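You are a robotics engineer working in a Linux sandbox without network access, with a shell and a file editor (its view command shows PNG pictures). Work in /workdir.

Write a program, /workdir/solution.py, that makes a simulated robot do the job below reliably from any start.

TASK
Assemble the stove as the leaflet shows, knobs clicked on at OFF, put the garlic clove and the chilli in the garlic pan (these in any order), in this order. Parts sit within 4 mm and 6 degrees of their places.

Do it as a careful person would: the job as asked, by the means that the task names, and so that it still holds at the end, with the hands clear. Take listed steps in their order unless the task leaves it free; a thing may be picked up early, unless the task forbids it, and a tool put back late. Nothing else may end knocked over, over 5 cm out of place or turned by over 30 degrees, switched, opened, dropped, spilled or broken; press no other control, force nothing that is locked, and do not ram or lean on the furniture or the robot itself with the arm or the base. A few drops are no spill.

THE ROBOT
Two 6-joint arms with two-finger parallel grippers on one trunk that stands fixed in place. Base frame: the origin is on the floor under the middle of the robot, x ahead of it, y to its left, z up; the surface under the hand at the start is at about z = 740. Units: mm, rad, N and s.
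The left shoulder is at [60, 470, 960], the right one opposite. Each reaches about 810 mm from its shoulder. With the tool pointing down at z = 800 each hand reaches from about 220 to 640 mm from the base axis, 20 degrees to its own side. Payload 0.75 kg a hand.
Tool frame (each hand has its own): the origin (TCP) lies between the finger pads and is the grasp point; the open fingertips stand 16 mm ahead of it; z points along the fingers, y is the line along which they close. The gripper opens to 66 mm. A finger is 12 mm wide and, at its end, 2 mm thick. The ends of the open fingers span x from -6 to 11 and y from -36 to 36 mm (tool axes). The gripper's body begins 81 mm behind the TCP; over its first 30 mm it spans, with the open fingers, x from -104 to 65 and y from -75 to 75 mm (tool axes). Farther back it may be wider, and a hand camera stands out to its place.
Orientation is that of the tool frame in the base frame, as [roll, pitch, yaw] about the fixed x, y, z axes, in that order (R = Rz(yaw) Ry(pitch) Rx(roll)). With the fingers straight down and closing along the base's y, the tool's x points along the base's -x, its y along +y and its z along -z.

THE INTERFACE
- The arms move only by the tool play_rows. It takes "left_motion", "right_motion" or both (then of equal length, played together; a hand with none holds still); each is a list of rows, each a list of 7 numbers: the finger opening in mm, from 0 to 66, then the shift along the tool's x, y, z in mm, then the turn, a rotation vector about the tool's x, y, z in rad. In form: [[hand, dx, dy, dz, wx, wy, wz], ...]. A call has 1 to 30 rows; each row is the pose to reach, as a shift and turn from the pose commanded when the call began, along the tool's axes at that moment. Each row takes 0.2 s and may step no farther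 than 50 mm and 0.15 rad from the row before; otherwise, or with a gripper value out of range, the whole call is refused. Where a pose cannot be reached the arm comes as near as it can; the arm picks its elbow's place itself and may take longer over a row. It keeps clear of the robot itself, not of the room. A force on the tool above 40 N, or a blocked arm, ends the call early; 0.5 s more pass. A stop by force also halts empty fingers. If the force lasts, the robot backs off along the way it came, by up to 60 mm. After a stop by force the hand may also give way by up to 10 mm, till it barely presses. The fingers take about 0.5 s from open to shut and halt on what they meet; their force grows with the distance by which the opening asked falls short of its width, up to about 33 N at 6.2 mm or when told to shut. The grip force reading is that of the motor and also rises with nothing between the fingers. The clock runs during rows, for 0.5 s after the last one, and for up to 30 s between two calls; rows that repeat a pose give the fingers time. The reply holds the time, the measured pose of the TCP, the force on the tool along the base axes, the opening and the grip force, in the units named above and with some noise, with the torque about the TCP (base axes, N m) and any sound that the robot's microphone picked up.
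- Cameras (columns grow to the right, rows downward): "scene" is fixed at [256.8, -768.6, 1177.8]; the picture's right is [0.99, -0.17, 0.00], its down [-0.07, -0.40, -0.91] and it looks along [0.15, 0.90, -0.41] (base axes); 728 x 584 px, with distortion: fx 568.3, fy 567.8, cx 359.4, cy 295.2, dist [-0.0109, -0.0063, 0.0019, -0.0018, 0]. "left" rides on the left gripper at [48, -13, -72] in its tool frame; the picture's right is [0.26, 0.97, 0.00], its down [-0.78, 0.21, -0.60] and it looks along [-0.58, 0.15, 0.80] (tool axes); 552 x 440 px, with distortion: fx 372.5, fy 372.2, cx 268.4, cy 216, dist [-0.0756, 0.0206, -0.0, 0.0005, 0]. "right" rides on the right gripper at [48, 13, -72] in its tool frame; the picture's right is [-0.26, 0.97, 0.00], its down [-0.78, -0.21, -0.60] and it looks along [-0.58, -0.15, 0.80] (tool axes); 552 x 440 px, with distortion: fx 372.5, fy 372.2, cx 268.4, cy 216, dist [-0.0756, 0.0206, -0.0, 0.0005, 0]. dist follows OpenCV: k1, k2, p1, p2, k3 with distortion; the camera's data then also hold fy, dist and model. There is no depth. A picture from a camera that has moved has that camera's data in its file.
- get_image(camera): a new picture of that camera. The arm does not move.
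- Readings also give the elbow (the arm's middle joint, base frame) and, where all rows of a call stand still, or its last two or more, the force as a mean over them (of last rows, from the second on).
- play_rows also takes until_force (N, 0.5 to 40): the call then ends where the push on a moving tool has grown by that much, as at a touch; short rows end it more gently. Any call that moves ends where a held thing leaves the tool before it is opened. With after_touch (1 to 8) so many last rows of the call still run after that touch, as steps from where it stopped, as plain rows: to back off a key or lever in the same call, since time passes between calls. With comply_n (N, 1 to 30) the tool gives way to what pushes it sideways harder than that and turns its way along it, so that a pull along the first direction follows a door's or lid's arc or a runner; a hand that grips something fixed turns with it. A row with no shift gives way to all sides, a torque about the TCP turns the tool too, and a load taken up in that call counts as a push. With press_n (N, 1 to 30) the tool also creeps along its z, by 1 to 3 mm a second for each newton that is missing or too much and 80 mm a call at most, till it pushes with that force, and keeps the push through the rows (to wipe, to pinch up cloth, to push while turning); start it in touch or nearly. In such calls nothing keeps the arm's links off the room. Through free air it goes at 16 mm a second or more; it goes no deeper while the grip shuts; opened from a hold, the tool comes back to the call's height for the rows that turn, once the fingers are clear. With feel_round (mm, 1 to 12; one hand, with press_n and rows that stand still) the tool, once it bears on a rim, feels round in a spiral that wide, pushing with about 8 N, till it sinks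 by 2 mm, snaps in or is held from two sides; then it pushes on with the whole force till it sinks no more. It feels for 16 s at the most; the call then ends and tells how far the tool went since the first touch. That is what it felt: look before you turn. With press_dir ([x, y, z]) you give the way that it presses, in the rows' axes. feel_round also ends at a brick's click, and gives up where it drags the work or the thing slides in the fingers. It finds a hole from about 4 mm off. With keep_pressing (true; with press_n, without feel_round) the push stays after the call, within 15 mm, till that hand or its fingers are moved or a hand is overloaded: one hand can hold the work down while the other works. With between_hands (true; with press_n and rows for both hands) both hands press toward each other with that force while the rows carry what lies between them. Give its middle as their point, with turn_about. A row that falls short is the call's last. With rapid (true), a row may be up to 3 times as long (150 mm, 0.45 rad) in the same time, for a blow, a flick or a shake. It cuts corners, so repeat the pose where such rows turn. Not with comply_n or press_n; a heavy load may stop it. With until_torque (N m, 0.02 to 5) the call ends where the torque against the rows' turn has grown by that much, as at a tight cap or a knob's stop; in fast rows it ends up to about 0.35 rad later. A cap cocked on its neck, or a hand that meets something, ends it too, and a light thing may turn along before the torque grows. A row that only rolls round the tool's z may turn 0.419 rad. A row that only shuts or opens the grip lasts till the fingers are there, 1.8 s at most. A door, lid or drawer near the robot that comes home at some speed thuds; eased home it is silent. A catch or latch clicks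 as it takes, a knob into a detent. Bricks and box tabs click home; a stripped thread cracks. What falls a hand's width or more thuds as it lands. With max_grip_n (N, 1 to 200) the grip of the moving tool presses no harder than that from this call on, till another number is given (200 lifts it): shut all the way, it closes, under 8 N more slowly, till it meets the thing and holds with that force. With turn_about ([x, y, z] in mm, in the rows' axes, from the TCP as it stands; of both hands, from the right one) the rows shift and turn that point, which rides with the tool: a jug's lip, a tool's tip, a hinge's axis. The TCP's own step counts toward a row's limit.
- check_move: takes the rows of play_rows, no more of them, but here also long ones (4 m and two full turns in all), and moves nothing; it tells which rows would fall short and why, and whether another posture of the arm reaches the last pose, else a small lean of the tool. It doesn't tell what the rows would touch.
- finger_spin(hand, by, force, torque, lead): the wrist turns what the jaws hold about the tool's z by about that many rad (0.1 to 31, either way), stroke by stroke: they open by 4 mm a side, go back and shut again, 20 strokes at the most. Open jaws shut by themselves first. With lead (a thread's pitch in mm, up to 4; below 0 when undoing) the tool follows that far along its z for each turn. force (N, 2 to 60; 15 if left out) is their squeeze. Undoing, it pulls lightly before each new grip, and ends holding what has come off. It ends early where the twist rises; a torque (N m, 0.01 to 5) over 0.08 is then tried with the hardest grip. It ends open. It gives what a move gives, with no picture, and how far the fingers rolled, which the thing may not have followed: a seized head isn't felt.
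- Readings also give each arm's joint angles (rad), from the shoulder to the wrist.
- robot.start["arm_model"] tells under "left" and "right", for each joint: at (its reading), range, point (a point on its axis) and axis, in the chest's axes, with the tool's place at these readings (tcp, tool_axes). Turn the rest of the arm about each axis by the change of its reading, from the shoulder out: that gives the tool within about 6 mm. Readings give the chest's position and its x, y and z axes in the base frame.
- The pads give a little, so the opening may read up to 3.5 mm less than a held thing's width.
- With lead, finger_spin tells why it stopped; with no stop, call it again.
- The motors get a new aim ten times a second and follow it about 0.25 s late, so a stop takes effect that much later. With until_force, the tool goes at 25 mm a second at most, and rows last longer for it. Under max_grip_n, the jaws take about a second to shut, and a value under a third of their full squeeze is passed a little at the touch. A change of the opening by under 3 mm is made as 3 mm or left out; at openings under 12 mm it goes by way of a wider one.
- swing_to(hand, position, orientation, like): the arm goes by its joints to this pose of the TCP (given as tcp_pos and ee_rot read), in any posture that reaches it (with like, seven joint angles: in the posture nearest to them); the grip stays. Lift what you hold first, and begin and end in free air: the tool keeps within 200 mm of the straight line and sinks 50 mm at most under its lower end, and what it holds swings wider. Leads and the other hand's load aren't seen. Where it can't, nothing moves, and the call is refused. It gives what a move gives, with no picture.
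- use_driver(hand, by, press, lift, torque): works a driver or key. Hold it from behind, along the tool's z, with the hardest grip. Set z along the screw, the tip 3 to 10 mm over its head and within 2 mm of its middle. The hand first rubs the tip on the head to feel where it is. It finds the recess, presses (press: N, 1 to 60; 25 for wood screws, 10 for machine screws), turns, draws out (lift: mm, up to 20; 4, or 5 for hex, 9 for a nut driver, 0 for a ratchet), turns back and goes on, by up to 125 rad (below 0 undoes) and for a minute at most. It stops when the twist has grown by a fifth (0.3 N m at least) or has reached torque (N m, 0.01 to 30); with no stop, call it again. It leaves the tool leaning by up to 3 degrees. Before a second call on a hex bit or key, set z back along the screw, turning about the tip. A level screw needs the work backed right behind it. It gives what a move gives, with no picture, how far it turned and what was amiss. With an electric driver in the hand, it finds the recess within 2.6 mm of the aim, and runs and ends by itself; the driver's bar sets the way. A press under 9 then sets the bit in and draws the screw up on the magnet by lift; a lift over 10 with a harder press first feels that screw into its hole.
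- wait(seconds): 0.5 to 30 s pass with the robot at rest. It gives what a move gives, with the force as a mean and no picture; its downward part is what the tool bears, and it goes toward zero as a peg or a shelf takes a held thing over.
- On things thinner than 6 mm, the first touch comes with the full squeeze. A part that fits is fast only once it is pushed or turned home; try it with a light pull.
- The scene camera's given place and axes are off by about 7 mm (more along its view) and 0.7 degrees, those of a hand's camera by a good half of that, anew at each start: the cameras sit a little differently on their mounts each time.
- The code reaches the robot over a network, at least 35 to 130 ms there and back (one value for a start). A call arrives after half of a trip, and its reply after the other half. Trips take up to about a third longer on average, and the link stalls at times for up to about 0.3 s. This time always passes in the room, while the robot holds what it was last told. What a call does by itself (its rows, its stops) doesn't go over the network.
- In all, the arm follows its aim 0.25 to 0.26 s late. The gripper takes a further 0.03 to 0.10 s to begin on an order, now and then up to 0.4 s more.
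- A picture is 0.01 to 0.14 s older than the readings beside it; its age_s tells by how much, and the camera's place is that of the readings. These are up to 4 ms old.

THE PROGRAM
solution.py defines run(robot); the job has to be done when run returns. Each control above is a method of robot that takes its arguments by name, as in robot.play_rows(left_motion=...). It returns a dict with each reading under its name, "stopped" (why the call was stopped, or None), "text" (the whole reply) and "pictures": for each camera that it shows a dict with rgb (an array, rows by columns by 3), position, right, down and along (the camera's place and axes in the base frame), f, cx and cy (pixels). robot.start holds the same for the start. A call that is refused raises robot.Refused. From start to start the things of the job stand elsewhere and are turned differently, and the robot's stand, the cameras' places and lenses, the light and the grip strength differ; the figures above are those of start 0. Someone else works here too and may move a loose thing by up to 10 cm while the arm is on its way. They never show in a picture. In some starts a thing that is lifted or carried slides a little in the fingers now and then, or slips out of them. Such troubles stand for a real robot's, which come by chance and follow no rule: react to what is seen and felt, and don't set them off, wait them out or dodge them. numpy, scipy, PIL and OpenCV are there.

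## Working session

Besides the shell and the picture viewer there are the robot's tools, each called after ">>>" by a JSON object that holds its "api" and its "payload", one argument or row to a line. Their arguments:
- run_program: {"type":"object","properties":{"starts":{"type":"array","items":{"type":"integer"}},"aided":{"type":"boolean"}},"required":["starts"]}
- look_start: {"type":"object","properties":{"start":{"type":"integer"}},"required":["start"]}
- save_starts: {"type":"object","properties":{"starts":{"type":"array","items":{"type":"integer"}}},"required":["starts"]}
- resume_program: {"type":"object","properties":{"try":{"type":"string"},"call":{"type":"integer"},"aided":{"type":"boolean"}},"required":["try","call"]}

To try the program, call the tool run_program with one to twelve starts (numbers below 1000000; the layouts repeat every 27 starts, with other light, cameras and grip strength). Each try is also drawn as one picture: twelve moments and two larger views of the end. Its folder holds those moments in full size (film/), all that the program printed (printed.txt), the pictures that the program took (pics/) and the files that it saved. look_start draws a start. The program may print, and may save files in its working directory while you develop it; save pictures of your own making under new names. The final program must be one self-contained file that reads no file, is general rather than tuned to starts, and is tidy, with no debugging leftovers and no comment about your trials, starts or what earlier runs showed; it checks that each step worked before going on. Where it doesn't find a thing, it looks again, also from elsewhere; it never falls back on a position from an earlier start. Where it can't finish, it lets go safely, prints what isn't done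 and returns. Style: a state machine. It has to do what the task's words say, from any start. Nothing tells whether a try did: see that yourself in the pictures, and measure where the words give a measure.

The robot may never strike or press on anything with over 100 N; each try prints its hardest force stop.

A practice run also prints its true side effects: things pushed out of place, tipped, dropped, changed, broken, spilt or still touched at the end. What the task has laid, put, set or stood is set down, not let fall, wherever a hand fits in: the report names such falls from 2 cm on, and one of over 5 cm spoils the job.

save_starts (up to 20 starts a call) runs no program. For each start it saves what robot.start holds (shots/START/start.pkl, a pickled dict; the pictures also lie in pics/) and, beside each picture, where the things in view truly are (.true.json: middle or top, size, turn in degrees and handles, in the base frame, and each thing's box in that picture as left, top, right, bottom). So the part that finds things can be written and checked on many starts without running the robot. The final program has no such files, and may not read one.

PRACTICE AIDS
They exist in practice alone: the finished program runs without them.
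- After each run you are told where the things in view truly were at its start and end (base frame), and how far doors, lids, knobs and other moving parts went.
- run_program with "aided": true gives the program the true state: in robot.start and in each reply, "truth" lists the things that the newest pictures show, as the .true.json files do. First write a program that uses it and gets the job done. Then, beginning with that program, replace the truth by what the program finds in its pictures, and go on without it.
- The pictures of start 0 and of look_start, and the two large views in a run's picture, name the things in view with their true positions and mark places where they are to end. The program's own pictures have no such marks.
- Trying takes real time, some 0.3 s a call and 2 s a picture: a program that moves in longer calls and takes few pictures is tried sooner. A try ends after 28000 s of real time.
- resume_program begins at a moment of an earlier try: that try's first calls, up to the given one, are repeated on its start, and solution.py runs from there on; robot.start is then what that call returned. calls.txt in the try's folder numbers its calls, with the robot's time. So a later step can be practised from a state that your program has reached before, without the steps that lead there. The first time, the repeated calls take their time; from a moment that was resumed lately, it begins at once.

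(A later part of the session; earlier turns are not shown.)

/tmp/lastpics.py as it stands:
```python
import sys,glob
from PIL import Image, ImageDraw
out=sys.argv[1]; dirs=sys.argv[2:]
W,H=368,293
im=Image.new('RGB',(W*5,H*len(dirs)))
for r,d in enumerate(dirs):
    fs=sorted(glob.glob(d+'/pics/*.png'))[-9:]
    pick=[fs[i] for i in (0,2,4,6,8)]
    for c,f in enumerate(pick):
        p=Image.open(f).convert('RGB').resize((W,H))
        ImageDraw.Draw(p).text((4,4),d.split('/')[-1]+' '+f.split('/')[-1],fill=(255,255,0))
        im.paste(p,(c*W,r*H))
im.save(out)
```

View /tmp/l1.png

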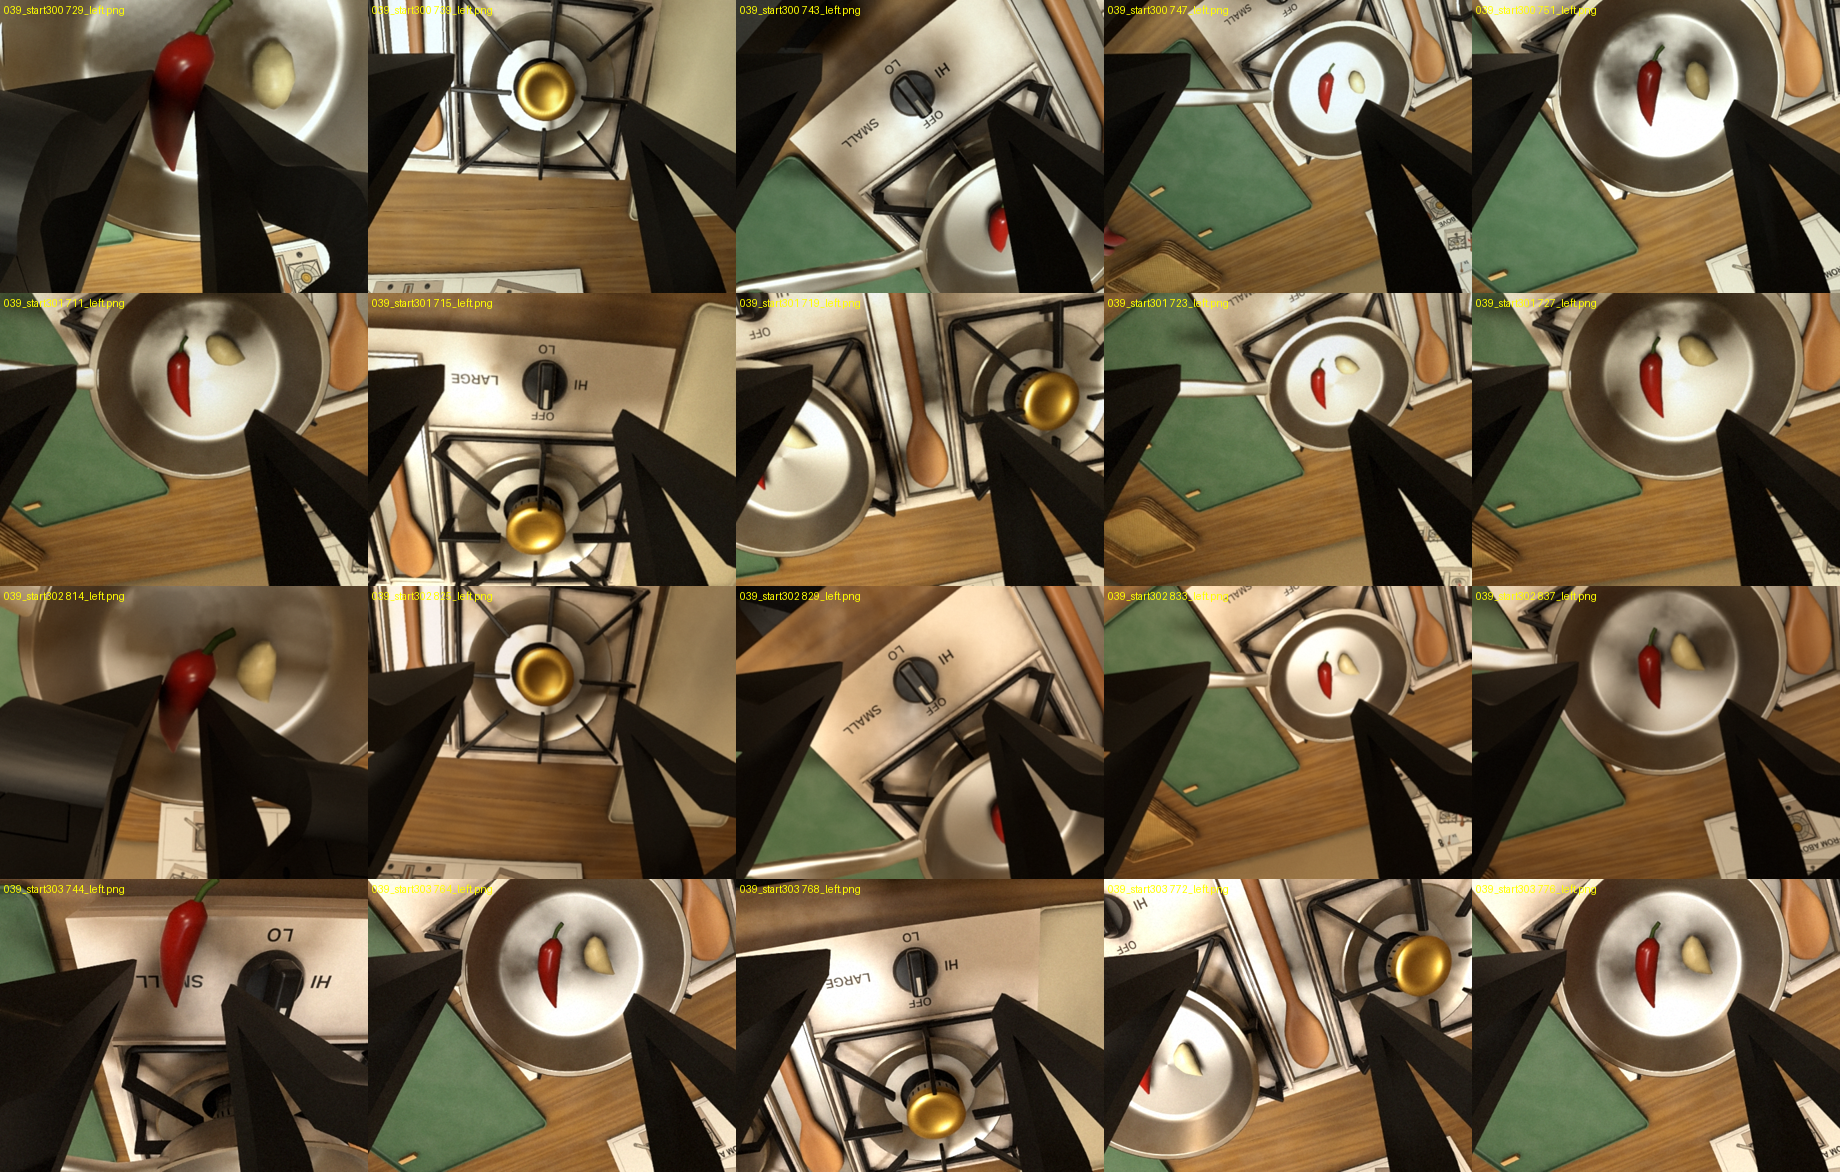

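View /tmp/l3.png

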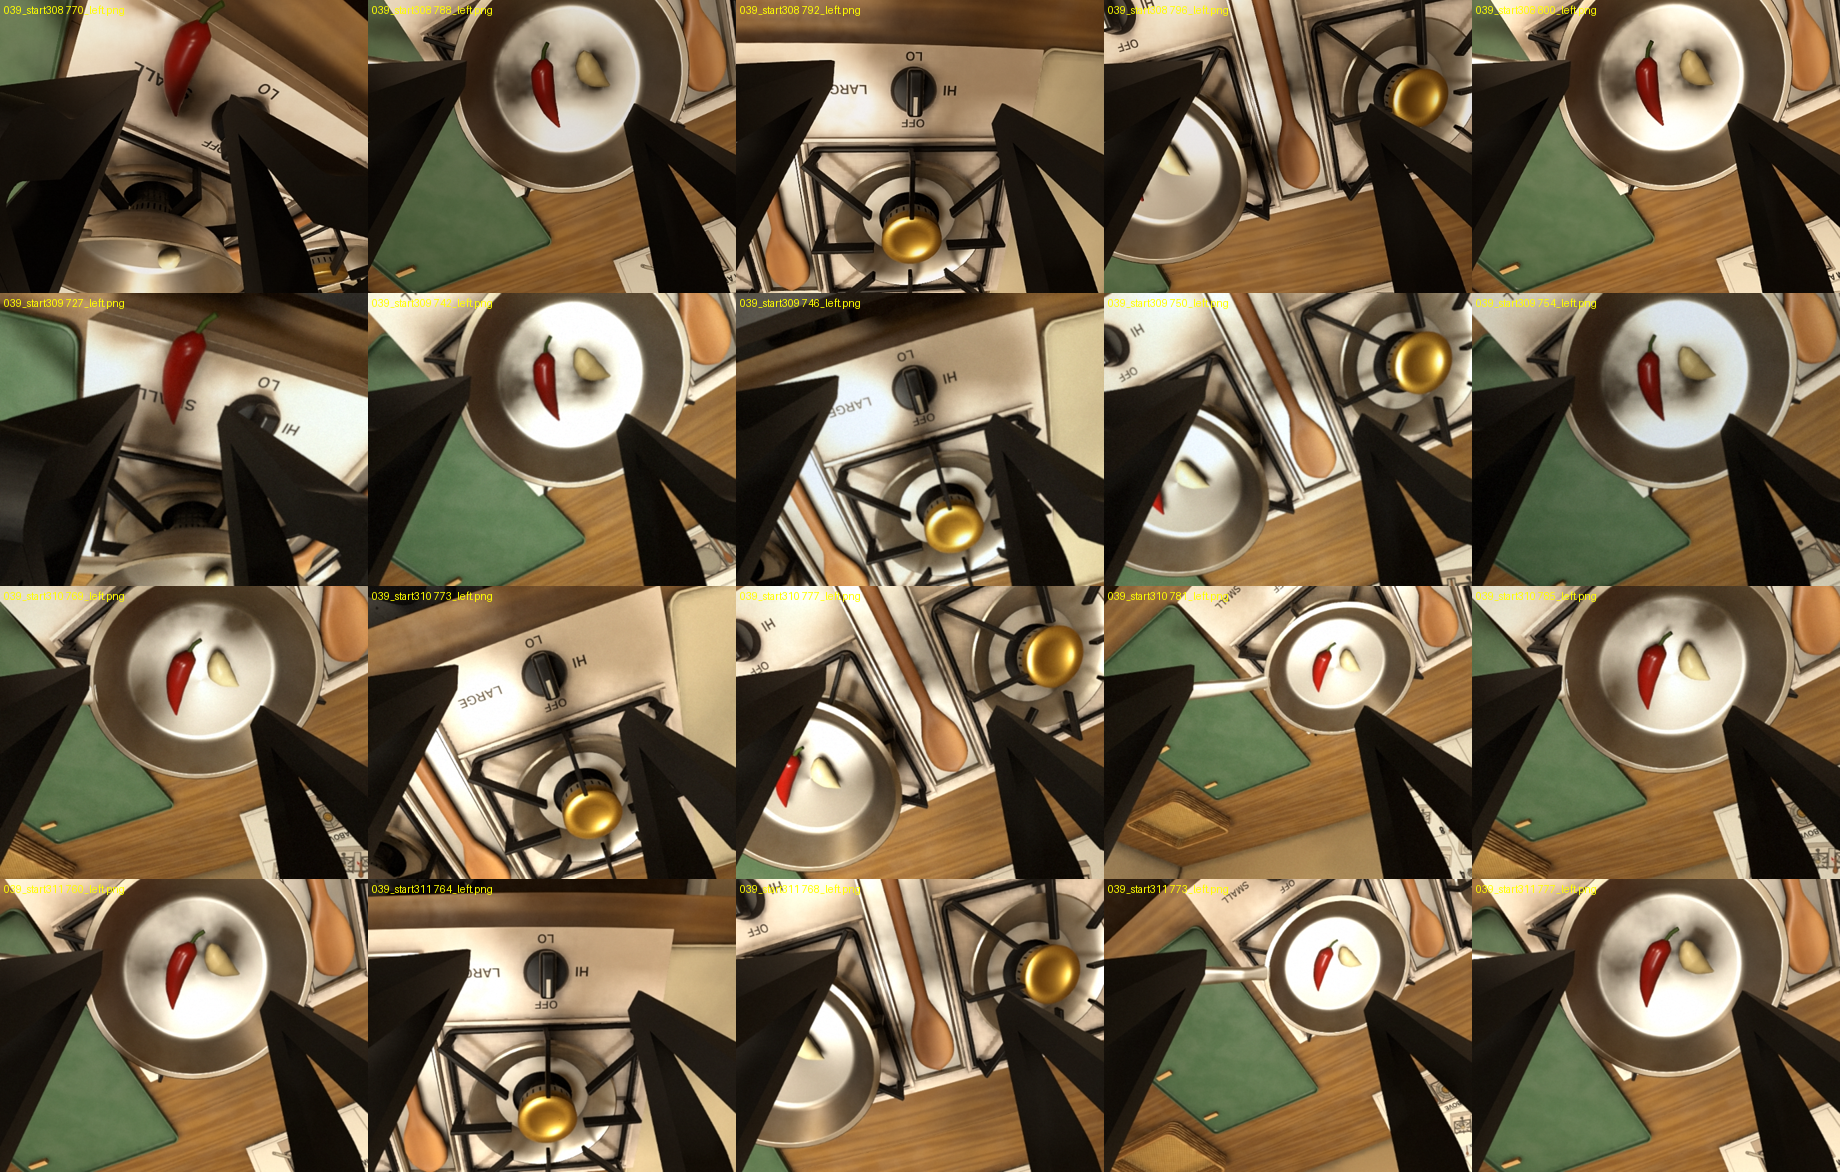

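>>> {"api": "run_program", "payload": {
  "starts": [312,313,314,315,316,317,318,319,320,321,322,323]
}}

```text
start 312: the program ran to its end; ended at 1478 s after 780 calls; force stops 0; side effects: none; picture: runs/040_start312/film.png
truly, at the start (base frame, mm): table stove body middle [460.0, 276.0, 780.0], turned -91.0 degrees; drip bowl middle [633.0, -109.0, 757.0], turned -90.0 degrees; large burner head middle [336.0, -64.0, 766.0], turned -90.0 degrees; large burner cap middle [438.0, -226.0, 749.0], turned -90.0 degrees; pan support middle [612.0, 678.0, 761.0], turned -92.0 degrees; drip bowl middle [461.0, -109.0, 757.0], turned -90.0 degrees; small burner head middle [673.0, -229.0, 766.0], turned -90.0 degrees; small burner cap middle [336.0, -144.0, 749.0], turned -90.0 degrees; pan support middle [404.0, 687.0, 761.0], turned -92.0 degrees; stirring spoon middle [583.0, -292.0, 757.0], turned -90.0 degrees; garlic pan middle [707.0, 241.0, 770.0], turned -90.0 degrees; stove knob middle [336.0, -219.0, 756.0], turned -65.0 degrees; stove knob middle [336.0, -284.0, 756.0], turned -130.0 degrees; garlic clove middle [508.0, -229.0, 753.0], turned -20.0 degrees; pan top [707.0, 305.0, 744.0], turned -90.0 degrees; chilli middle [594.0, -228.0, 752.0], turned 5.0 degrees
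truly, at the end (base frame, mm): table stove body middle [461.0, 278.0, 780.0], turned -90.0 degrees; drip bowl middle [498.0, 149.0, 805.0], turned -72.0 degrees; pan support middle [496.0, 147.0, 827.0], turned 180.0 degrees; drip bowl middle [495.0, 407.0, 805.0], turned -46.0 degrees; small burner head middle [495.0, 148.0, 807.0], turned -33.0 degrees; small burner cap middle [495.0, 149.0, 827.0], turned 165.0 degrees; pan support middle [498.0, 407.0, 827.0], turned -91.0 degrees; stirring spoon middle [462.0, 278.0, 816.0], turned -90.0 degrees; garlic pan middle [458.0, 94.0, 874.0], turned -125.0 degrees; stove knob middle [358.0, 409.0, 823.0], turned -90.0 degrees; stove knob middle [356.0, 149.0, 823.0], turned -90.0 degrees; garlic clove middle [466.0, 171.0, 856.0], turned 78.0 degrees; pan top [495.0, 146.0, 848.0], turned -125.0 degrees; chilli middle [492.0, 128.0, 856.0], turned -13.0 degrees; dishcloth middle [414.0, -503.0, 753.0], its own corners [[555.0, -470.0, 741.0], [494.0, -615.0, 741.0], [298.0, -498.0, 741.0], [350.0, -342.0, 741.0]], 41% lying open; grate tray middle [508.0, 683.0, 746.0], turned -92.0 degrees
All done.

start 313: the program ran to its end; ended at 1386 s after 729 calls; force stops 0; side effects: none; picture: runs/040_start313/film.png
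truly, at the start (base frame, mm): table stove body middle [409.0, 231.0, 780.0], turned -89.0 degrees; drip bowl middle [580.0, -125.0, 757.0], turned -90.0 degrees; large burner head middle [283.0, -80.0, 766.0], turned -90.0 degrees; large burner cap middle [385.0, -242.0, 749.0], turned -90.0 degrees; pan support middle [548.0, 637.0, 761.0], turned -86.0 degrees; drip bowl middle [408.0, -125.0, 757.0], turned -90.0 degrees; small burner head middle [620.0, -245.0, 766.0], turned -90.0 degrees; small burner cap middle [283.0, -160.0, 749.0], turned -90.0 degrees; pan support middle [340.0, 622.0, 761.0], turned -86.0 degrees; stirring spoon middle [531.0, -308.0, 757.0], turned -90.0 degrees; garlic pan middle [663.0, 149.0, 770.0], turned -88.0 degrees; stove knob middle [283.0, -235.0, 756.0], turned -65.0 degrees; stove knob middle [283.0, -300.0, 756.0], turned -130.0 degrees; garlic clove middle [456.0, -245.0, 753.0], turned -20.0 degrees; pan top [660.0, 213.0, 744.0], turned -88.0 degrees; chilli middle [541.0, -244.0, 752.0], turned 5.0 degrees
truly, at the end (base frame, mm): table stove body middle [409.0, 231.0, 780.0], turned -89.0 degrees; drip bowl middle [446.0, 104.0, 805.0], turned -60.0 degrees; large burner head middle [443.0, 361.0, 807.0], turned -75.0 degrees; large burner cap middle [443.0, 361.0, 827.0], turned -15.0 degrees; pan support middle [442.0, 361.0, 827.0], turned -89.0 degrees; drip bowl middle [443.0, 359.0, 805.0], turned -30.0 degrees; small burner head middle [446.0, 101.0, 807.0], turned -30.0 degrees; small burner cap middle [447.0, 101.0, 827.0], turned -75.0 degrees; pan support middle [447.0, 100.0, 827.0], turned -179.0 degrees; stirring spoon middle [410.0, 231.0, 816.0], turned -89.0 degrees; garlic pan middle [408.0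, 48.0, 874.0], turned -124.0 degrees; stove knob middle [303.0, 360.0, 823.0], turned -89.0 degrees; stove knob middle [307.0, 100.0, 823.0], turned -89.0 degrees; garlic clove middle [448.0, 121.0, 857.0], turned 9.0 degrees; pan top [444.0, 101.0, 848.0], turned -124.0 degrees; chilli middle [437.0, 83.0, 856.0], turned -27.0 degrees
All done.

start 314: the program ran to its end; ended at 1246 s after 695 calls; force stops 0; side effects: none; picture: runs/040_start314/film.png
truly, at the start (base frame, mm): table stove body middle [442.0, 302.0, 780.0], turned -89.0 degrees; drip bowl middle [633.0, -95.0, 757.0], turned -93.0 degrees; large burner head middle [339.0, -35.0, 766.0], turned -93.0 degrees; large burner cap middle [432.0, -202.0, 749.0], turned -93.0 degrees; pan support middle [607.0, 684.0, 761.0], turned -92.0 degrees; drip bowl middle [461.0, -86.0, 757.0], turned -93.0 degrees; small burner head middle [667.0, -217.0, 766.0], turned -93.0 degrees; small burner cap middle [334.0, -115.0, 749.0], turned -93.0 degrees; pan support middle [399.0, 693.0, 761.0], turned -92.0 degrees; stirring spoon middle [574.0, -275.0, 757.0], turned -93.0 degrees; garlic pan middle [705.0, 242.0, 770.0], turned -91.0 degrees; stove knob middle [331.0, -190.0, 756.0], turned -68.0 degrees; stove knob middle [327.0, -255.0, 756.0], turned -133.0 degrees; garlic clove middle [502.0, -208.0, 753.0], turned -23.0 degrees; pan top [706.0, 306.0, 744.0], turned -91.0 degrees; chilli middle [588.0, -211.0, 752.0], turned 2.0 degrees
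truly, at the end (base frame, mm): table stove body middle [442.0, 302.0, 780.0], turned -89.0 degrees; drip bowl middle [481.0, 175.0, 805.0], turned -78.0 degrees; large burner cap middle [476.0, 433.0, 827.0], turned 177.0 degrees; pan support middle [481.0, 172.0, 827.0], turned -179.0 degrees; drip bowl middle [477.0, 431.0, 805.0], turned -46.0 degrees; pan support middle [476.0, 433.0, 827.0], turned -89.0 degrees; stirring spoon middle [443.0, 303.0, 816.0], turned -89.0 degrees; garlic pan middle [444.0, 119.0, 874.0], turned -123.0 degrees; stove knob middle [341.0, 171.0, 823.0], turned -89.0 degrees; garlic clove middle [462.0, 182.0, 857.0], turned 64.0 degrees; pan top [479.0, 173.0, 848.0], turned -123.0 degrees; chilli middle [491.0, 163.0, 855.0], turned 43.0 degrees; dishcloth middle [414.0, -503.0, 753.0], its own corners [[555.0, -470.0, 741.0], [494.0, -615.0, 741.0], [298.0, -498.0, 741.0], [350.0, -342.0, 741.0]], 41% lying open; grate tray middle [503.0, 689.0, 746.0], turned -92.0 degrees; burner parts tray middle [505.0, -154.0, 746.0], turned -93.0 degrees; basket middle [720.0, -505.0, 760.0], turned -90.0 degrees
All done.

start 315: the program ran to its end; ended at 1208 s after 670 calls; force stops 0; side effects: none; picture: runs/040_start315/film.png
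truly, at the start (base frame, mm): table stove body middle [373.0, 140.0, 780.0], turned -84.0 degrees; drip bowl middle [580.0, -225.0, 757.0], turned -90.0 degrees; large burner head middle [283.0, -180.0, 766.0], turned -90.0 degrees; large burner cap middle [385.0, -342.0, 749.0], turned -90.0 degrees; pan support middle [561.0, 532.0, 761.0], turned -93.0 degrees; drip bowl middle [408.0, -225.0, 757.0], turned -90.0 degrees; small burner head middle [620.0, -345.0, 766.0], turned -90.0 degrees; small burner cap middle [283.0, -260.0, 749.0], turned -90.0 degrees; pan support middle [353.0, 543.0, 761.0], turned -93.0 degrees; stirring spoon middle [531.0, -408.0, 757.0], turned -90.0 degrees; garlic pan middle [663.0, 57.0, 770.0], turned -92.0 degrees; stove knob middle [283.0, -335.0, 756.0], turned -65.0 degrees; stove knob middle [283.0, -400.0, 756.0], turned -130.0 degrees; garlic clove middle [456.0, -345.0, 753.0], turned -20.0 degrees; pan top [665.0, 121.0, 744.0], turned -92.0 degrees; chilli middle [541.0, -344.0, 752.0], turned 5.0 degrees
truly, at the end (base frame, mm): table stove body middle [373.0, 140.0, 780.0], turned -84.0 degrees; drip bowl middle [422.0, 17.0, 805.0], turned 18.0 degrees; large burner head middle [394.0, 273.0, 807.0], turned -46.0 degrees; large burner cap middle [395.0, 273.0, 827.0], turned -15.0 degrees; pan support middle [394.0, 272.0, 827.0], turned -84.0 degrees; drip bowl middle [394.0, 273.0, 805.0], turned -56.0 degrees; small burner head middle [421.0, 14.0, 807.0], turned -53.0 degrees; small burner cap middle [421.0, 14.0, 827.0], turned 162.0 degrees; pan support middle [422.0, 15.0, 827.0], turned -174.0 degrees; stirring spoon middle [374.0, 140.0, 816.0], turned -83.0 degrees; garlic pan middle [390.0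, -42.0, 874.0], turned -119.0 degrees; stove knob middle [283.0, 0.0, 823.0], turned -84.0 degrees; garlic clove middle [424.0, 1.0, 856.0], turned 8.0 degrees; pan top [422.0, 14.0, 848.0], turned -119.0 degrees; chilli middle [433.0, 36.0, 855.0], turned -24.0 degrees; grate tray middle [457.0, 538.0, 746.0], turned -93.0 degrees
All done.

start 316: the program ran to its end; ended at 1380 s after 744 calls; force stops 0; side effects: none; picture: runs/040_start316/film.png
truly, at the start (base frame, mm): table stove body middle [432.0, 283.0, 780.0], turned -89.0 degrees; drip bowl middle [628.0, -93.0, 757.0], turned -94.0 degrees; large burner head middle [335.0, -29.0, 766.0], turned -94.0 degrees; large burner cap middle [426.0, -198.0, 749.0], turned -94.0 degrees; pan support middle [597.0, 675.0, 761.0], turned -95.0 degrees; drip bowl middle [457.0, -82.0, 757.0], turned -94.0 degrees; small burner head middle [661.0, -216.0, 766.0], turned -94.0 degrees; small burner cap middle [330.0, -109.0, 749.0], turned -94.0 degrees; pan support middle [390.0, 692.0, 761.0], turned -95.0 degrees; stirring spoon middle [567.0, -273.0, 757.0], turned -94.0 degrees; garlic pan middle [709.0, 250.0, 770.0], turned -94.0 degrees; stove knob middle [325.0, -184.0, 756.0], turned -69.0 degrees; stove knob middle [321.0, -249.0, 756.0], turned -134.0 degrees; garlic clove middle [496.0, -205.0, 753.0], turned -24.0 degrees; pan top [713.0, 314.0, 744.0], turned -94.0 degrees; chilli middle [582.0, -209.0, 752.0], turned 1.0 degrees
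truly, at the end (base frame, mm): table stove body middle [432.0, 283.0, 780.0], turned -89.0 degrees; drip bowl middle [471.0, 156.0, 805.0], turned -79.0 degrees; large burner head middle [464.0, 414.0, 807.0], turned -32.0 degrees; large burner cap middle [465.0, 413.0, 827.0], turned -169.0 degrees; pan support middle [472.0, 153.0, 827.0], turned -179.0 degrees; drip bowl middle [465.0, 412.0, 805.0], turned -49.0 degrees; small burner head middle [470.0, 154.0, 807.0], turned -28.0 degrees; small burner cap middle [469.0, 154.0, 827.0], turned -62.0 degrees; pan support middle [463.0, 413.0, 827.0], turned -89.0 degrees; stirring spoon middle [433.0, 283.0, 816.0], turned -88.0 degrees; garlic pan middle [435.0, 101.0, 874.0], turned -123.0 degrees; stove knob middle [325.0, 411.0, 823.0], turned -88.0 degrees; stove knob middle [331.0, 151.0, 823.0], turned -89.0 degrees; garlic clove middle [466.0, 174.0, 857.0], turned 25.0 degrees; pan top [470.0, 155.0, 848.0], turned -123.0 degrees; chilli middle [459.0, 138.0, 856.0], turned -42.0 degrees
All done.

start 317: the program ran to its end; ended at 1314 s after 739 calls; force stops 0; side effects: none; picture: runs/040_start317/film.png
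truly, at the start (base frame, mm): table stove body middle [404.0, 174.0, 780.0], turned -91.0 degrees; drip bowl middle [577.0, -190.0, 757.0], turned -92.0 degrees; large burner head middle [281.0, -137.0, 766.0], turned -92.0 degrees; large burner cap middle [379.0, -302.0, 749.0], turned -92.0 degrees; pan support middle [559.0, 580.0, 761.0], turned -90.0 degrees; drip bowl middle [405.0, -186.0, 757.0], turned -92.0 degrees; small burner head middle [614.0, -311.0, 766.0], turned -92.0 degrees; small burner cap middle [279.0, -217.0, 749.0], turned -92.0 degrees; pan support middle [351.0, 580.0, 761.0], turned -90.0 degrees; stirring spoon middle [523.0, -372.0, 757.0], turned -92.0 degrees; garlic pan middle [663.0, 113.0, 770.0], turned -93.0 degrees; stove knob middle [277.0, -292.0, 756.0], turned -67.0 degrees; stove knob middle [275.0, -357.0, 756.0], turned -132.0 degrees; garlic clove middle [449.0, -307.0, 753.0], turned -22.0 degrees; pan top [666.0, 177.0, 744.0], turned -93.0 degrees; chilli middle [535.0, -308.0, 752.0], turned 3.0 degrees
truly, at the end (base frame, mm): table stove body middle [404.0, 174.0, 780.0], turned -91.0 degrees; drip bowl middle [436.0, 46.0, 805.0], turned -62.0 degrees; large burner head middle [442.0, 304.0, 807.0], turned -32.0 degrees; large burner cap middle [442.0, 304.0, 827.0], turned -17.0 degrees; pan support middle [442.0, 305.0, 827.0], turned -91.0 degrees; drip bowl middle [442.0, 304.0, 805.0], turned -46.0 degrees; small burner head middle [435.0, 43.0, 807.0], turned -46.0 degrees; small burner cap middle [435.0, 43.0, 827.0], turned 178.0 degrees; pan support middle [436.0, 42.0, 827.0], turned 179.0 degrees; stirring spoon middle [404.0, 174.0, 816.0], turned -91.0 degrees; garlic pan middle [400.0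, -9.0, 874.0], turned -124.0 degrees; stove knob middle [303.0, 307.0, 823.0], turned -92.0 degrees; stove knob middle [297.0, 47.0, 823.0], turned -92.0 degrees; garlic clove middle [410.0, 25.0, 857.0], turned -55.0 degrees; pan top [436.0, 44.0, 848.0], turned -124.0 degrees; chilli middle [434.0, 65.0, 856.0], turned 0.0 degrees
All done.

start 318: the program ran to its end; ended at 1323 s after 758 calls; force stops 0; side effects: none; picture: runs/040_start318/film.png
truly, at the start (base frame, mm): table stove body middle [407.0, 200.0, 780.0], turned -92.0 degrees; drip bowl middle [630.0, -194.0, 757.0], turned -93.0 degrees; large burner head middle [336.0, -131.0, 766.0], turned -93.0 degrees; large burner cap middle [428.0, -299.0, 749.0], turned -93.0 degrees; pan support middle [597.0, 580.0, 761.0], turned -92.0 degrees; drip bowl middle [458.0, -184.0, 757.0], turned -93.0 degrees; small burner head middle [663.0, -316.0, 766.0], turned -93.0 degrees; small burner cap middle [331.0, -211.0, 749.0], turned -93.0 degrees; pan support middle [389.0, 586.0, 761.0], turned -92.0 degrees; stirring spoon middle [569.0, -374.0, 757.0], turned -93.0 degrees; garlic pan middle [702.0, 163.0, 770.0], turned -95.0 degrees; stove knob middle [327.0, -286.0, 756.0], turned -68.0 degrees; stove knob middle [323.0, -351.0, 756.0], turned -133.0 degrees; garlic clove middle [498.0, -306.0, 753.0], turned -23.0 degrees; pan top [708.0, 227.0, 744.0], turned -95.0 degrees; chilli middle [584.0, -310.0, 752.0], turned 2.0 degrees
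truly, at the end (base frame, mm): table stove body middle [407.0, 200.0, 780.0], turned -92.0 degrees; drip bowl middle [437.0, 71.0, 805.0], turned -48.0 degrees; pan support middle [437.0, 69.0, 827.0], turned 178.0 degrees; small burner head middle [438.0, 69.0, 807.0], turned -33.0 degrees; small burner cap middle [438.0, 69.0, 827.0], turned -63.0 degrees; pan support middle [448.0, 329.0, 827.0], turned -92.0 degrees; stirring spoon middle [408.0, 200.0, 816.0], turned -92.0 degrees; garlic pan middle [399.0, 20.0, 874.0], turned -127.0 degrees; stove knob middle [308.0, 334.0, 823.0], turned -92.0 degrees; stove knob middle [298.0, 74.0, 823.0], turned -92.0 degrees; garlic clove middle [440.0, 91.0, 857.0], turned 6.0 degrees; pan top [438.0, 71.0, 848.0], turned -127.0 degrees; chilli middle [424.0, 55.0, 856.0], turned -46.0 degrees; dishcloth middle [414.0, -603.0, 753.0], its own corners [[555.0, -570.0, 741.0], [494.0, -715.0, 741.0], [298.0, -598.0, 741.0], [350.0, -442.0, 741.0]], 41% lying open; grate tray middle [493.0, 583.0, 746.0], turned -92.0 degrees; burner parts tray middle [501.0, -252.0, 746.0], turned -93.0 degrees
All done.

start 319: the program ran to its end; ended at 1263 s after 673 calls; force stops 1, the hardest at 43 N; side effects: none; picture: runs/040_start319/film.png
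truly, at the start (base frame, mm): table stove body middle [411.0, 298.0, 780.0], turned -87.0 degrees; drip bowl middle [630.0, -75.0, 757.0], turned -90.0 degrees; large burner head middle [333.0, -30.0, 766.0], turned -90.0 degrees; large burner cap middle [435.0, -192.0, 749.0], turned -90.0 degrees; pan support middle [609.0, 680.0, 761.0], turned -90.0 degrees; drip bowl middle [458.0, -75.0, 757.0], turned -90.0 degrees; small burner head middle [670.0, -195.0, 766.0], turned -90.0 degrees; small burner cap middle [333.0, -110.0, 749.0], turned -90.0 degrees; pan support middle [401.0, 680.0, 761.0], turned -90.0 degrees; stirring spoon middle [581.0, -258.0, 757.0], turned -90.0 degrees; garlic pan middle [710.0, 226.0, 770.0], turned -90.0 degrees; stove knob middle [333.0, -185.0, 756.0], turned -65.0 degrees; stove knob middle [333.0, -250.0, 756.0], turned -130.0 degrees; garlic clove middle [506.0, -195.0, 753.0], turned -20.0 degrees; pan top [710.0, 290.0, 744.0], turned -90.0 degrees; chilli middle [591.0, -194.0, 752.0], turned 5.0 degrees
truly, at the end (base frame, mm): table stove body middle [411.0, 298.0, 780.0], turned -87.0 degrees; drip bowl middle [454.0, 172.0, 805.0], turned -76.0 degrees; large burner cap middle [439.0, 430.0, 827.0], turned -165.0 degrees; pan support middle [454.0, 170.0, 827.0], turned -177.0 degrees; drip bowl middle [439.0, 427.0, 805.0], turned -48.0 degrees; pan support middle [438.0, 430.0, 827.0], turned -87.0 degrees; stirring spoon middle [412.0, 298.0, 816.0], turned -87.0 degrees; garlic pan middle [420.0, 114.0, 874.0], turned -121.0 degrees; stove knob middle [300.0, 421.0, 823.0], turned -87.0 degrees; stove knob middle [315.0, 162.0, 823.0], turned -87.0 degrees; garlic clove middle [445.0, 190.0, 857.0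], turned 22.0 degrees; pan top [453.0, 169.0, 848.0], turned -121.0 degrees; chilli middle [467.0, 166.0, 855.0], turned 62.0 degrees; dishcloth middle [414.0, -503.0, 753.0], its own corners [[555.0, -470.0, 741.0], [494.0, -615.0, 741.0], [298.0, -498.0, 741.0], [350.0, -342.0, 741.0]], 41% lying open; grate tray middle [505.0, 680.0, 746.0], turned -90.0 degrees; burner parts tray middle [505.0, -140.0, 746.0], turned -90.0 degrees
All done.

start 320: the program ran to its end; ended at 1388 s after 753 calls; force stops 0; side effects: none; picture: runs/040_start320/film.png
truly, at the start (base frame, mm): table stove body middle [437.0, 345.0, 780.0], turned -86.0 degrees; drip bowl middle [631.0, -35.0, 757.0], turned -92.0 degrees; large burner head middle [335.0, 20.0, 766.0], turned -92.0 degrees; large burner cap middle [432.0, -146.0, 749.0], turned -92.0 degrees; pan support middle [609.0, 730.0, 761.0], turned -90.0 degrees; drip bowl middle [459.0, -29.0, 757.0], turned -92.0 degrees; small burner head middle [667.0, -156.0, 766.0], turned -92.0 degrees; small burner cap middle [333.0, -60.0, 749.0], turned -92.0 degrees; pan support middle [401.0, 730.0, 761.0], turned -90.0 degrees; stirring spoon middle [575.0, -216.0, 757.0], turned -92.0 degrees; garlic pan middle [707.0, 249.0, 770.0], turned 89.0 degrees; stove knob middle [330.0, -135.0, 756.0], turned -67.0 degrees; stove knob middle [328.0, -200.0, 756.0], turned -132.0 degrees; garlic clove middle [502.0, -151.0, 753.0], turned -22.0 degrees; pan top [706.0, 185.0, 744.0], turned 89.0 degrees; chilli middle [588.0, -152.0, 752.0], turned 3.0 degrees
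truly, at the end (base frame, mm): table stove body middle [437.0, 345.0, 780.0], turned -86.0 degrees; drip bowl middle [481.0, 219.0, 805.0], turned -42.0 degrees; large burner head middle [462.0, 477.0, 807.0], turned -33.0 degrees; large burner cap middle [463.0, 476.0, 827.0], turned -76.0 degrees; pan support middle [480.0, 218.0, 827.0], turned -176.0 degrees; drip bowl middle [463.0, 476.0, 805.0], turned 178.0 degrees; small burner head middle [482.0, 218.0, 807.0], turned -46.0 degrees; small burner cap middle [482.0, 218.0, 827.0], turned -63.0 degrees; pan support middle [462.0, 476.0, 827.0], turned -86.0 degrees; stirring spoon middle [435.0, 346.0, 816.0], turned -86.0 degrees; garlic pan middle [449.0, 163.0, 874.0], turned -120.0 degrees; stove knob middle [343.0, 207.0, 823.0], turned -86.0 degrees; stove knob middle [323.0, 466.0, 823.0], turned -86.0 degrees; garlic clove middle [482.0, 239.0, 857.0], turned 8.0 degrees; pan top [480.0, 218.0, 848.0], turned -120.0 degrees; chilli middle [480.0, 200.0, 856.0], turned -8.0 degrees
All done.

start 321: the program ran to its end; ended at 1285 s after 718 calls; force stops 0; side effects: none; picture: runs/040_start321/film.png
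truly, at the start (base frame, mm): table stove body middle [362.0, 301.0, 780.0], turned -91.0 degrees; drip bowl middle [580.0, -75.0, 757.0], turned -90.0 degrees; large burner head middle [283.0, -30.0, 766.0], turned -90.0 degrees; large burner cap middle [385.0, -192.0, 749.0], turned -90.0 degrees; pan support middle [551.0, 679.0, 761.0], turned -90.0 degrees; drip bowl middle [408.0, -75.0, 757.0], turned -90.0 degrees; small burner head middle [620.0, -195.0, 766.0], turned -90.0 degrees; small burner cap middle [283.0, -110.0, 749.0], turned -90.0 degrees; pan support middle [343.0, 679.0, 761.0], turned -90.0 degrees; stirring spoon middle [531.0, -258.0, 757.0], turned -90.0 degrees; garlic pan middle [659.0, 229.0, 770.0], turned -91.0 degrees; stove knob middle [283.0, -185.0, 756.0], turned -65.0 degrees; stove knob middle [283.0, -250.0, 756.0], turned -130.0 degrees; garlic clove middle [456.0, -195.0, 753.0], turned -20.0 degrees; pan top [661.0, 293.0, 744.0], turned -91.0 degrees; chilli middle [541.0, -194.0, 752.0], turned 5.0 degrees
truly, at the end (base frame, mm): table stove body middle [362.0, 301.0, 780.0], turned -91.0 degrees; drip bowl middle [394.0, 172.0, 805.0], turned -56.0 degrees; large burner head middle [400.0, 430.0, 807.0], turned -30.0 degrees; pan support middle [401.0, 430.0, 827.0], turned -91.0 degrees; drip bowl middle [400.0, 428.0, 805.0], turned -15.0 degrees; small burner head middle [395.0, 170.0, 807.0], turned -44.0 degrees; small burner cap middle [395.0, 169.0, 827.0], turned -60.0 degrees; pan support middle [394.0, 171.0, 827.0], turned 179.0 degrees; stirring spoon middle [363.0, 301.0, 816.0], turned -91.0 degrees; garlic pan middle [357.0, 117.0, 874.0], turned -124.0 degrees; stove knob middle [261.0, 433.0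, 823.0], turned -91.0 degrees; stove knob middle [255.0, 173.0, 823.0], turned -92.0 degrees; garlic clove middle [377.0, 183.0, 856.0], turned 63.0 degrees; pan top [393.0, 170.0, 848.0], turned -124.0 degrees; chilli middle [413.0, 170.0, 856.0], turned 92.0 degrees; dishcloth middle [364.0, -503.0, 753.0], its own corners [[505.0, -470.0, 741.0], [444.0, -615.0, 741.0], [248.0, -498.0, 741.0], [300.0, -342.0, 741.0]], 41% lying open
All done.

start 322: the program ran to its end; ended at 1808 s after 901 calls; force stops 0; side effects: none; picture: runs/040_start322/film.png
truly, at the start (base frame, mm): table stove body middle [417.0, 206.0, 780.0], turned -91.0 degrees; drip bowl middle [631.0, -172.0, 757.0], turned -91.0 degrees; large burner head middle [334.0, -123.0, 766.0], turned -91.0 degrees; large burner cap middle [434.0, -286.0, 749.0], turned -91.0 degrees; pan support middle [609.0, 580.0, 761.0], turned -90.0 degrees; drip bowl middle [459.0, -169.0, 757.0], turned -91.0 degrees; small burner head middle [669.0, -292.0, 766.0], turned -91.0 degrees; small burner cap middle [333.0, -203.0, 749.0], turned -91.0 degrees; pan support middle [401.0, 580.0, 761.0], turned -90.0 degrees; stirring spoon middle [579.0, -354.0, 757.0], turned -91.0 degrees; garlic pan middle [711.0, 165.0, 770.0], turned -87.0 degrees; stove knob middle [332.0, -278.0, 756.0], turned -66.0 degrees; stove knob middle [332.0, -343.0, 756.0], turned -131.0 degrees; garlic clove middle [505.0, -290.0, 753.0], turned -21.0 degrees; pan top [708.0, 229.0, 744.0], turned -87.0 degrees; chilli middle [590.0, -290.0, 752.0], turned 4.0 degrees
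truly, at the end (base frame, mm): table stove body middle [417.0, 206.0, 780.0], turned -91.0 degrees; drip bowl middle [452.0, 78.0, 805.0], turned -60.0 degrees; large burner head middle [454.0, 335.0, 807.0], turned -30.0 degrees; large burner cap middle [454.0, 335.0, 827.0], turned -15.0 degrees; pan support middle [450.0, 75.0, 827.0], turned 180.0 degrees; drip bowl middle [454.0, 334.0, 805.0], turned -34.0 degrees; small burner head middle [452.0, 76.0, 807.0], turned -30.0 degrees; small burner cap middle [452.0, 75.0, 827.0], turned -60.0 degrees; pan support middle [454.0, 335.0, 827.0], turned -91.0 degrees; stirring spoon middle [417.0, 206.0, 816.0], turned -90.0 degrees; garlic pan middle [414.0, 21.0, 874.0], turned -125.0 degrees; stove knob middle [315.0, 337.0, 823.0], turned -91.0 degrees; stove knob middle [312.0, 77.0, 823.0], turned -90.0 degrees; garlic clove middle [453.0, 94.0, 857.0], turned 4.0 degrees; pan top [451.0, 74.0, 848.0], turned -125.0 degrees; chilli middle [438.0, 61.0, 856.0], turned -42.0 degrees
All done.

start 323: the program ran to its end; ended at 1282 s after 708 calls; force stops 0; side effects: none; picture: runs/040_start323/film.png
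truly, at the start (base frame, mm): table stove body middle [431.0, 299.0, 780.0], turned -89.0 degrees; drip bowl middle [632.0, -88.0, 757.0], turned -93.0 degrees; large burner head middle [338.0, -28.0, 766.0], turned -93.0 degrees; large burner cap middle [432.0, -195.0, 749.0], turned -93.0 degrees; pan support middle [610.0, 679.0, 761.0], turned -92.0 degrees; drip bowl middle [460.0, -79.0, 757.0], turned -93.0 degrees; small burner head middle [666.0, -210.0, 766.0], turned -93.0 degrees; small burner cap middle [334.0, -108.0, 749.0], turned -93.0 degrees; pan support middle [402.0, 688.0, 761.0], turned -92.0 degrees; stirring spoon middle [574.0, -268.0, 757.0], turned -93.0 degrees; garlic pan middle [710.0, 228.0, 770.0], turned -93.0 degrees; stove knob middle [330.0, -183.0, 756.0], turned -68.0 degrees; stove knob middle [327.0, -248.0, 756.0], turned -133.0 degrees; garlic clove middle [502.0, -202.0, 753.0], turned -23.0 degrees; pan top [713.0, 292.0, 744.0], turned -93.0 degrees; chilli middle [587.0, -205.0, 752.0], turned 2.0 degrees
truly, at the end (base frame, mm): table stove body middle [431.0, 299.0, 780.0], turned -89.0 degrees; drip bowl middle [469.0, 172.0, 805.0], turned -78.0 degrees; large burner cap middle [465.0, 429.0, 827.0], turned 177.0 degrees; pan support middle [469.0, 170.0, 827.0], turned -179.0 degrees; drip bowl middle [465.0, 427.0, 805.0], turned -43.0 degrees; pan support middle [466.0, 430.0, 827.0], turned -89.0 degrees; stirring spoon middle [432.0, 299.0, 816.0], turned -89.0 degrees; garlic pan middle [431.0, 117.0, 874.0], turned -125.0 degrees; garlic clove middle [458.0, 197.0, 856.0], turned 25.0 degrees; pan top [468.0, 170.0, 848.0], turned -125.0 degrees; chilli middle [477.0, 153.0, 856.0], turned 18.0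 degrees; dishcloth middle [414.0, -503.0, 753.0], its own corners [[555.0, -470.0, 741.0], [494.0, -615.0, 741.0], [298.0, -498.0, 741.0], [350.0, -342.0, 741.0]], 41% lying open; grate tray middle [506.0, 684.0, 746.0], turned -92.0 degrees; burner parts tray middle [504.0, -147.0, 746.0], turned -93.0 degrees
All done.
```

```bash
cd /workdir && ls runs/040_start322 && cat > /tmp/end40.py <<'E'
import numpy as np
D={
312:((461,278,-90),dict(bowl=[(498,149),(495,407)],sup=[(496,147),(498,407)],head=[(495,148)],cap=[(495,149)],spoon=[(462,278)],knob=[(358,409),(356,149)],pan=[(495,146)])),
313:((409,231,-89),dict(bowl=[(446,104),(443,359)],sup=[(442,361),(447,100)],head=[(443,361),(446,101)],cap=[(443,361),(447,101)],spoon=[(410,231)],knob=[(303,360),(307,100)],pan=[(444,101)])),
314:((442,302,-89),dict(bowl=[(481,175),(477,431)],sup=[(481,172),(476,433)],cap=[(476,433)],spoon=[(443,303)],knob=[(341,171)],pan=[(479,173)])),
315:((373,140,-84),dict(bowl=[(422,17),(394,273)],sup=[(394,272),(422,15)],head=[(394,273),(421,14)],cap=[(395,273),(421,14)],spoon=[(374,140)],knob=[(283,0)],pan=[(422,14)])),
316:((432,283,-89),dict(bowl=[(471,156),(465,412)],sup=[(472,153),(463,413)],head=[(464,414),(470,154)],cap=[(465,413),(469,154)],spoon=[(433,283)],knob=[(325,411),(331,151)],pan=[(470,155)])),
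317:((404,174,-91),dict(bowl=[(436,46),(442,304)],sup=[(442,305),(436,42)],head=[(442,304),(435,43)],cap=[(442,304),(435,43)],spoon=[(404,174)],knob=[(303,307),(297,47)],pan=[(436,44)])),
318:((407,200,-92),dict(bowl=[(437,71)],sup=[(437,69),(448,329)],head=[(438,69)],cap=[(438,69)],spoon=[(408,200)],knob=[(308,334),(298,74)],pan=[(438,71)])),
319:((411,298,-87),dict(bowl=[(454,172),(439,427)],sup=[(454,170),(438,430)],cap=[(439,430)],spoon=[(412,298)],knob=[(300,421),(315,162)],pan=[(453,169)])),
320:((437,345,-86),dict(bowl=[(481,219),(463,476)],sup=[(480,218),(462,476)],head=[(462,477),(482,218)],cap=[(463,476),(482,218)],spoon=[(435,346)],knob=[(343,207),(323,466)],pan=[(480,218)])),
321:((362,301,-91),dict(bowl=[(394,172),(400,428)],sup=[(401,430),(394,171)],head=[(400,430),(395,170)],cap=[(395,169)],spoon=[(363,301)],knob=[(261,433),(255,173)],pan=[(393,170)])),
322:((417,206,-91),dict(bowl=[(452,78),(454,334)],sup=[(450,75),(454,335)],head=[(454,335),(452,76)],cap=[(454,335),(452,75)],spoon=[(417,206)],knob=[(315,337),(312,77)],pan=[(451,74)])),
323:((431,299,-89),dict(bowl=[(469,172),(465,427)],sup=[(469,170),(466,430)],cap=[(465,429)],spoon=[(432,299)],pan=[(468,170)])),
}
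for s,((x,y,a),parts) in D.items():
    t=np.radians(a+90);R=np.array([[np.cos(t),-np.sin(t)],[np.sin(t),np.cos(t)]])
    out=[]
    for k,ps in parts.items():
        es=[]
        for p in ps:
            q=R.T@(np.array(p)-[x,y])
            g=(0,0) if k=='spoon' else ((-104 if k=='knob' else 35),130*np.sign(q[1]))
            es.append('%.1f'%np.linalg.norm(q-g))
        out.append(k+' '+'/'.join(es))
    print(s,'  '.join(out))
E
python3 /tmp/end40.py; python3 /tmp/lastpics.py /tmp/l4.png runs/040_start312 runs/040_start314 runs/040_start318 runs/040_start323
```

```text
calls.txt
film
film.png
pics
printed.txt
solution.py
312 bowl 2.2/1.4  sup 1.0/2.2  head 1.0  cap 1.4  spoon 1.0  knob 1.4/1.4  pan 2.2
313 bowl 2.4/2.9  sup 0.7/1.8  head 1.4/0.7  cap 1.4/1.0  spoon 1.0  knob 0.9/0.8  pan 2.3
314 bowl 2.9/2.8  sup 1.8/1.3  cap 1.3  spoon 1.4  knob 1.1  pan 0.5
315 bowl 2.7/0.2  sup 1.0/0.9  head 0.2/0.5  cap 0.8/0.5  spoon 1.0  knob 0.2  pan 0.7
316 bowl 2.9/1.6  sup 2.8/1.8  head 0.8/0.8  cap 0.7/0.5  spoon 1.0  knob 0.8/0.7  pan 1.6
317 bowl 2.7/1.0  sup 1.8/1.6  head 1.0/1.8  cap 1.0/1.8  spoon 0.0  knob 1.4/1.4  pan 0.9
318 bowl 2.2  sup 0.5/1.5  head 0.6  cap 0.6  spoon 1.0  knob 0.6/0.6  pan 2.2
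319 bowl 2.3/2.7  sup 1.2/1.2  cap 0.4  spoon 1.0  knob 1.4/1.3  pan 1.0
320 bowl 1.2/1.1  sup 1.0/1.4  head 0.9/1.0  cap 1.1/1.0  spoon 2.2  knob 1.3/1.9  pan 1.0
321 bowl 1.7/2.5  sup 1.8/0.9  head 0.8/0.5  cap 1.4  spoon 1.0  knob 0.7/0.8  pan 1.8
322 bowl 3.4/1.4  sup 0.5/0.5  head 0.5/2.3  cap 0.5/2.3  spoon 0.0  knob 0.8/1.5  pan 1.9
323 bowl 2.5/2.9  sup 0.8/2.3  cap 1.4  spoon 1.0  pan 0.5
```

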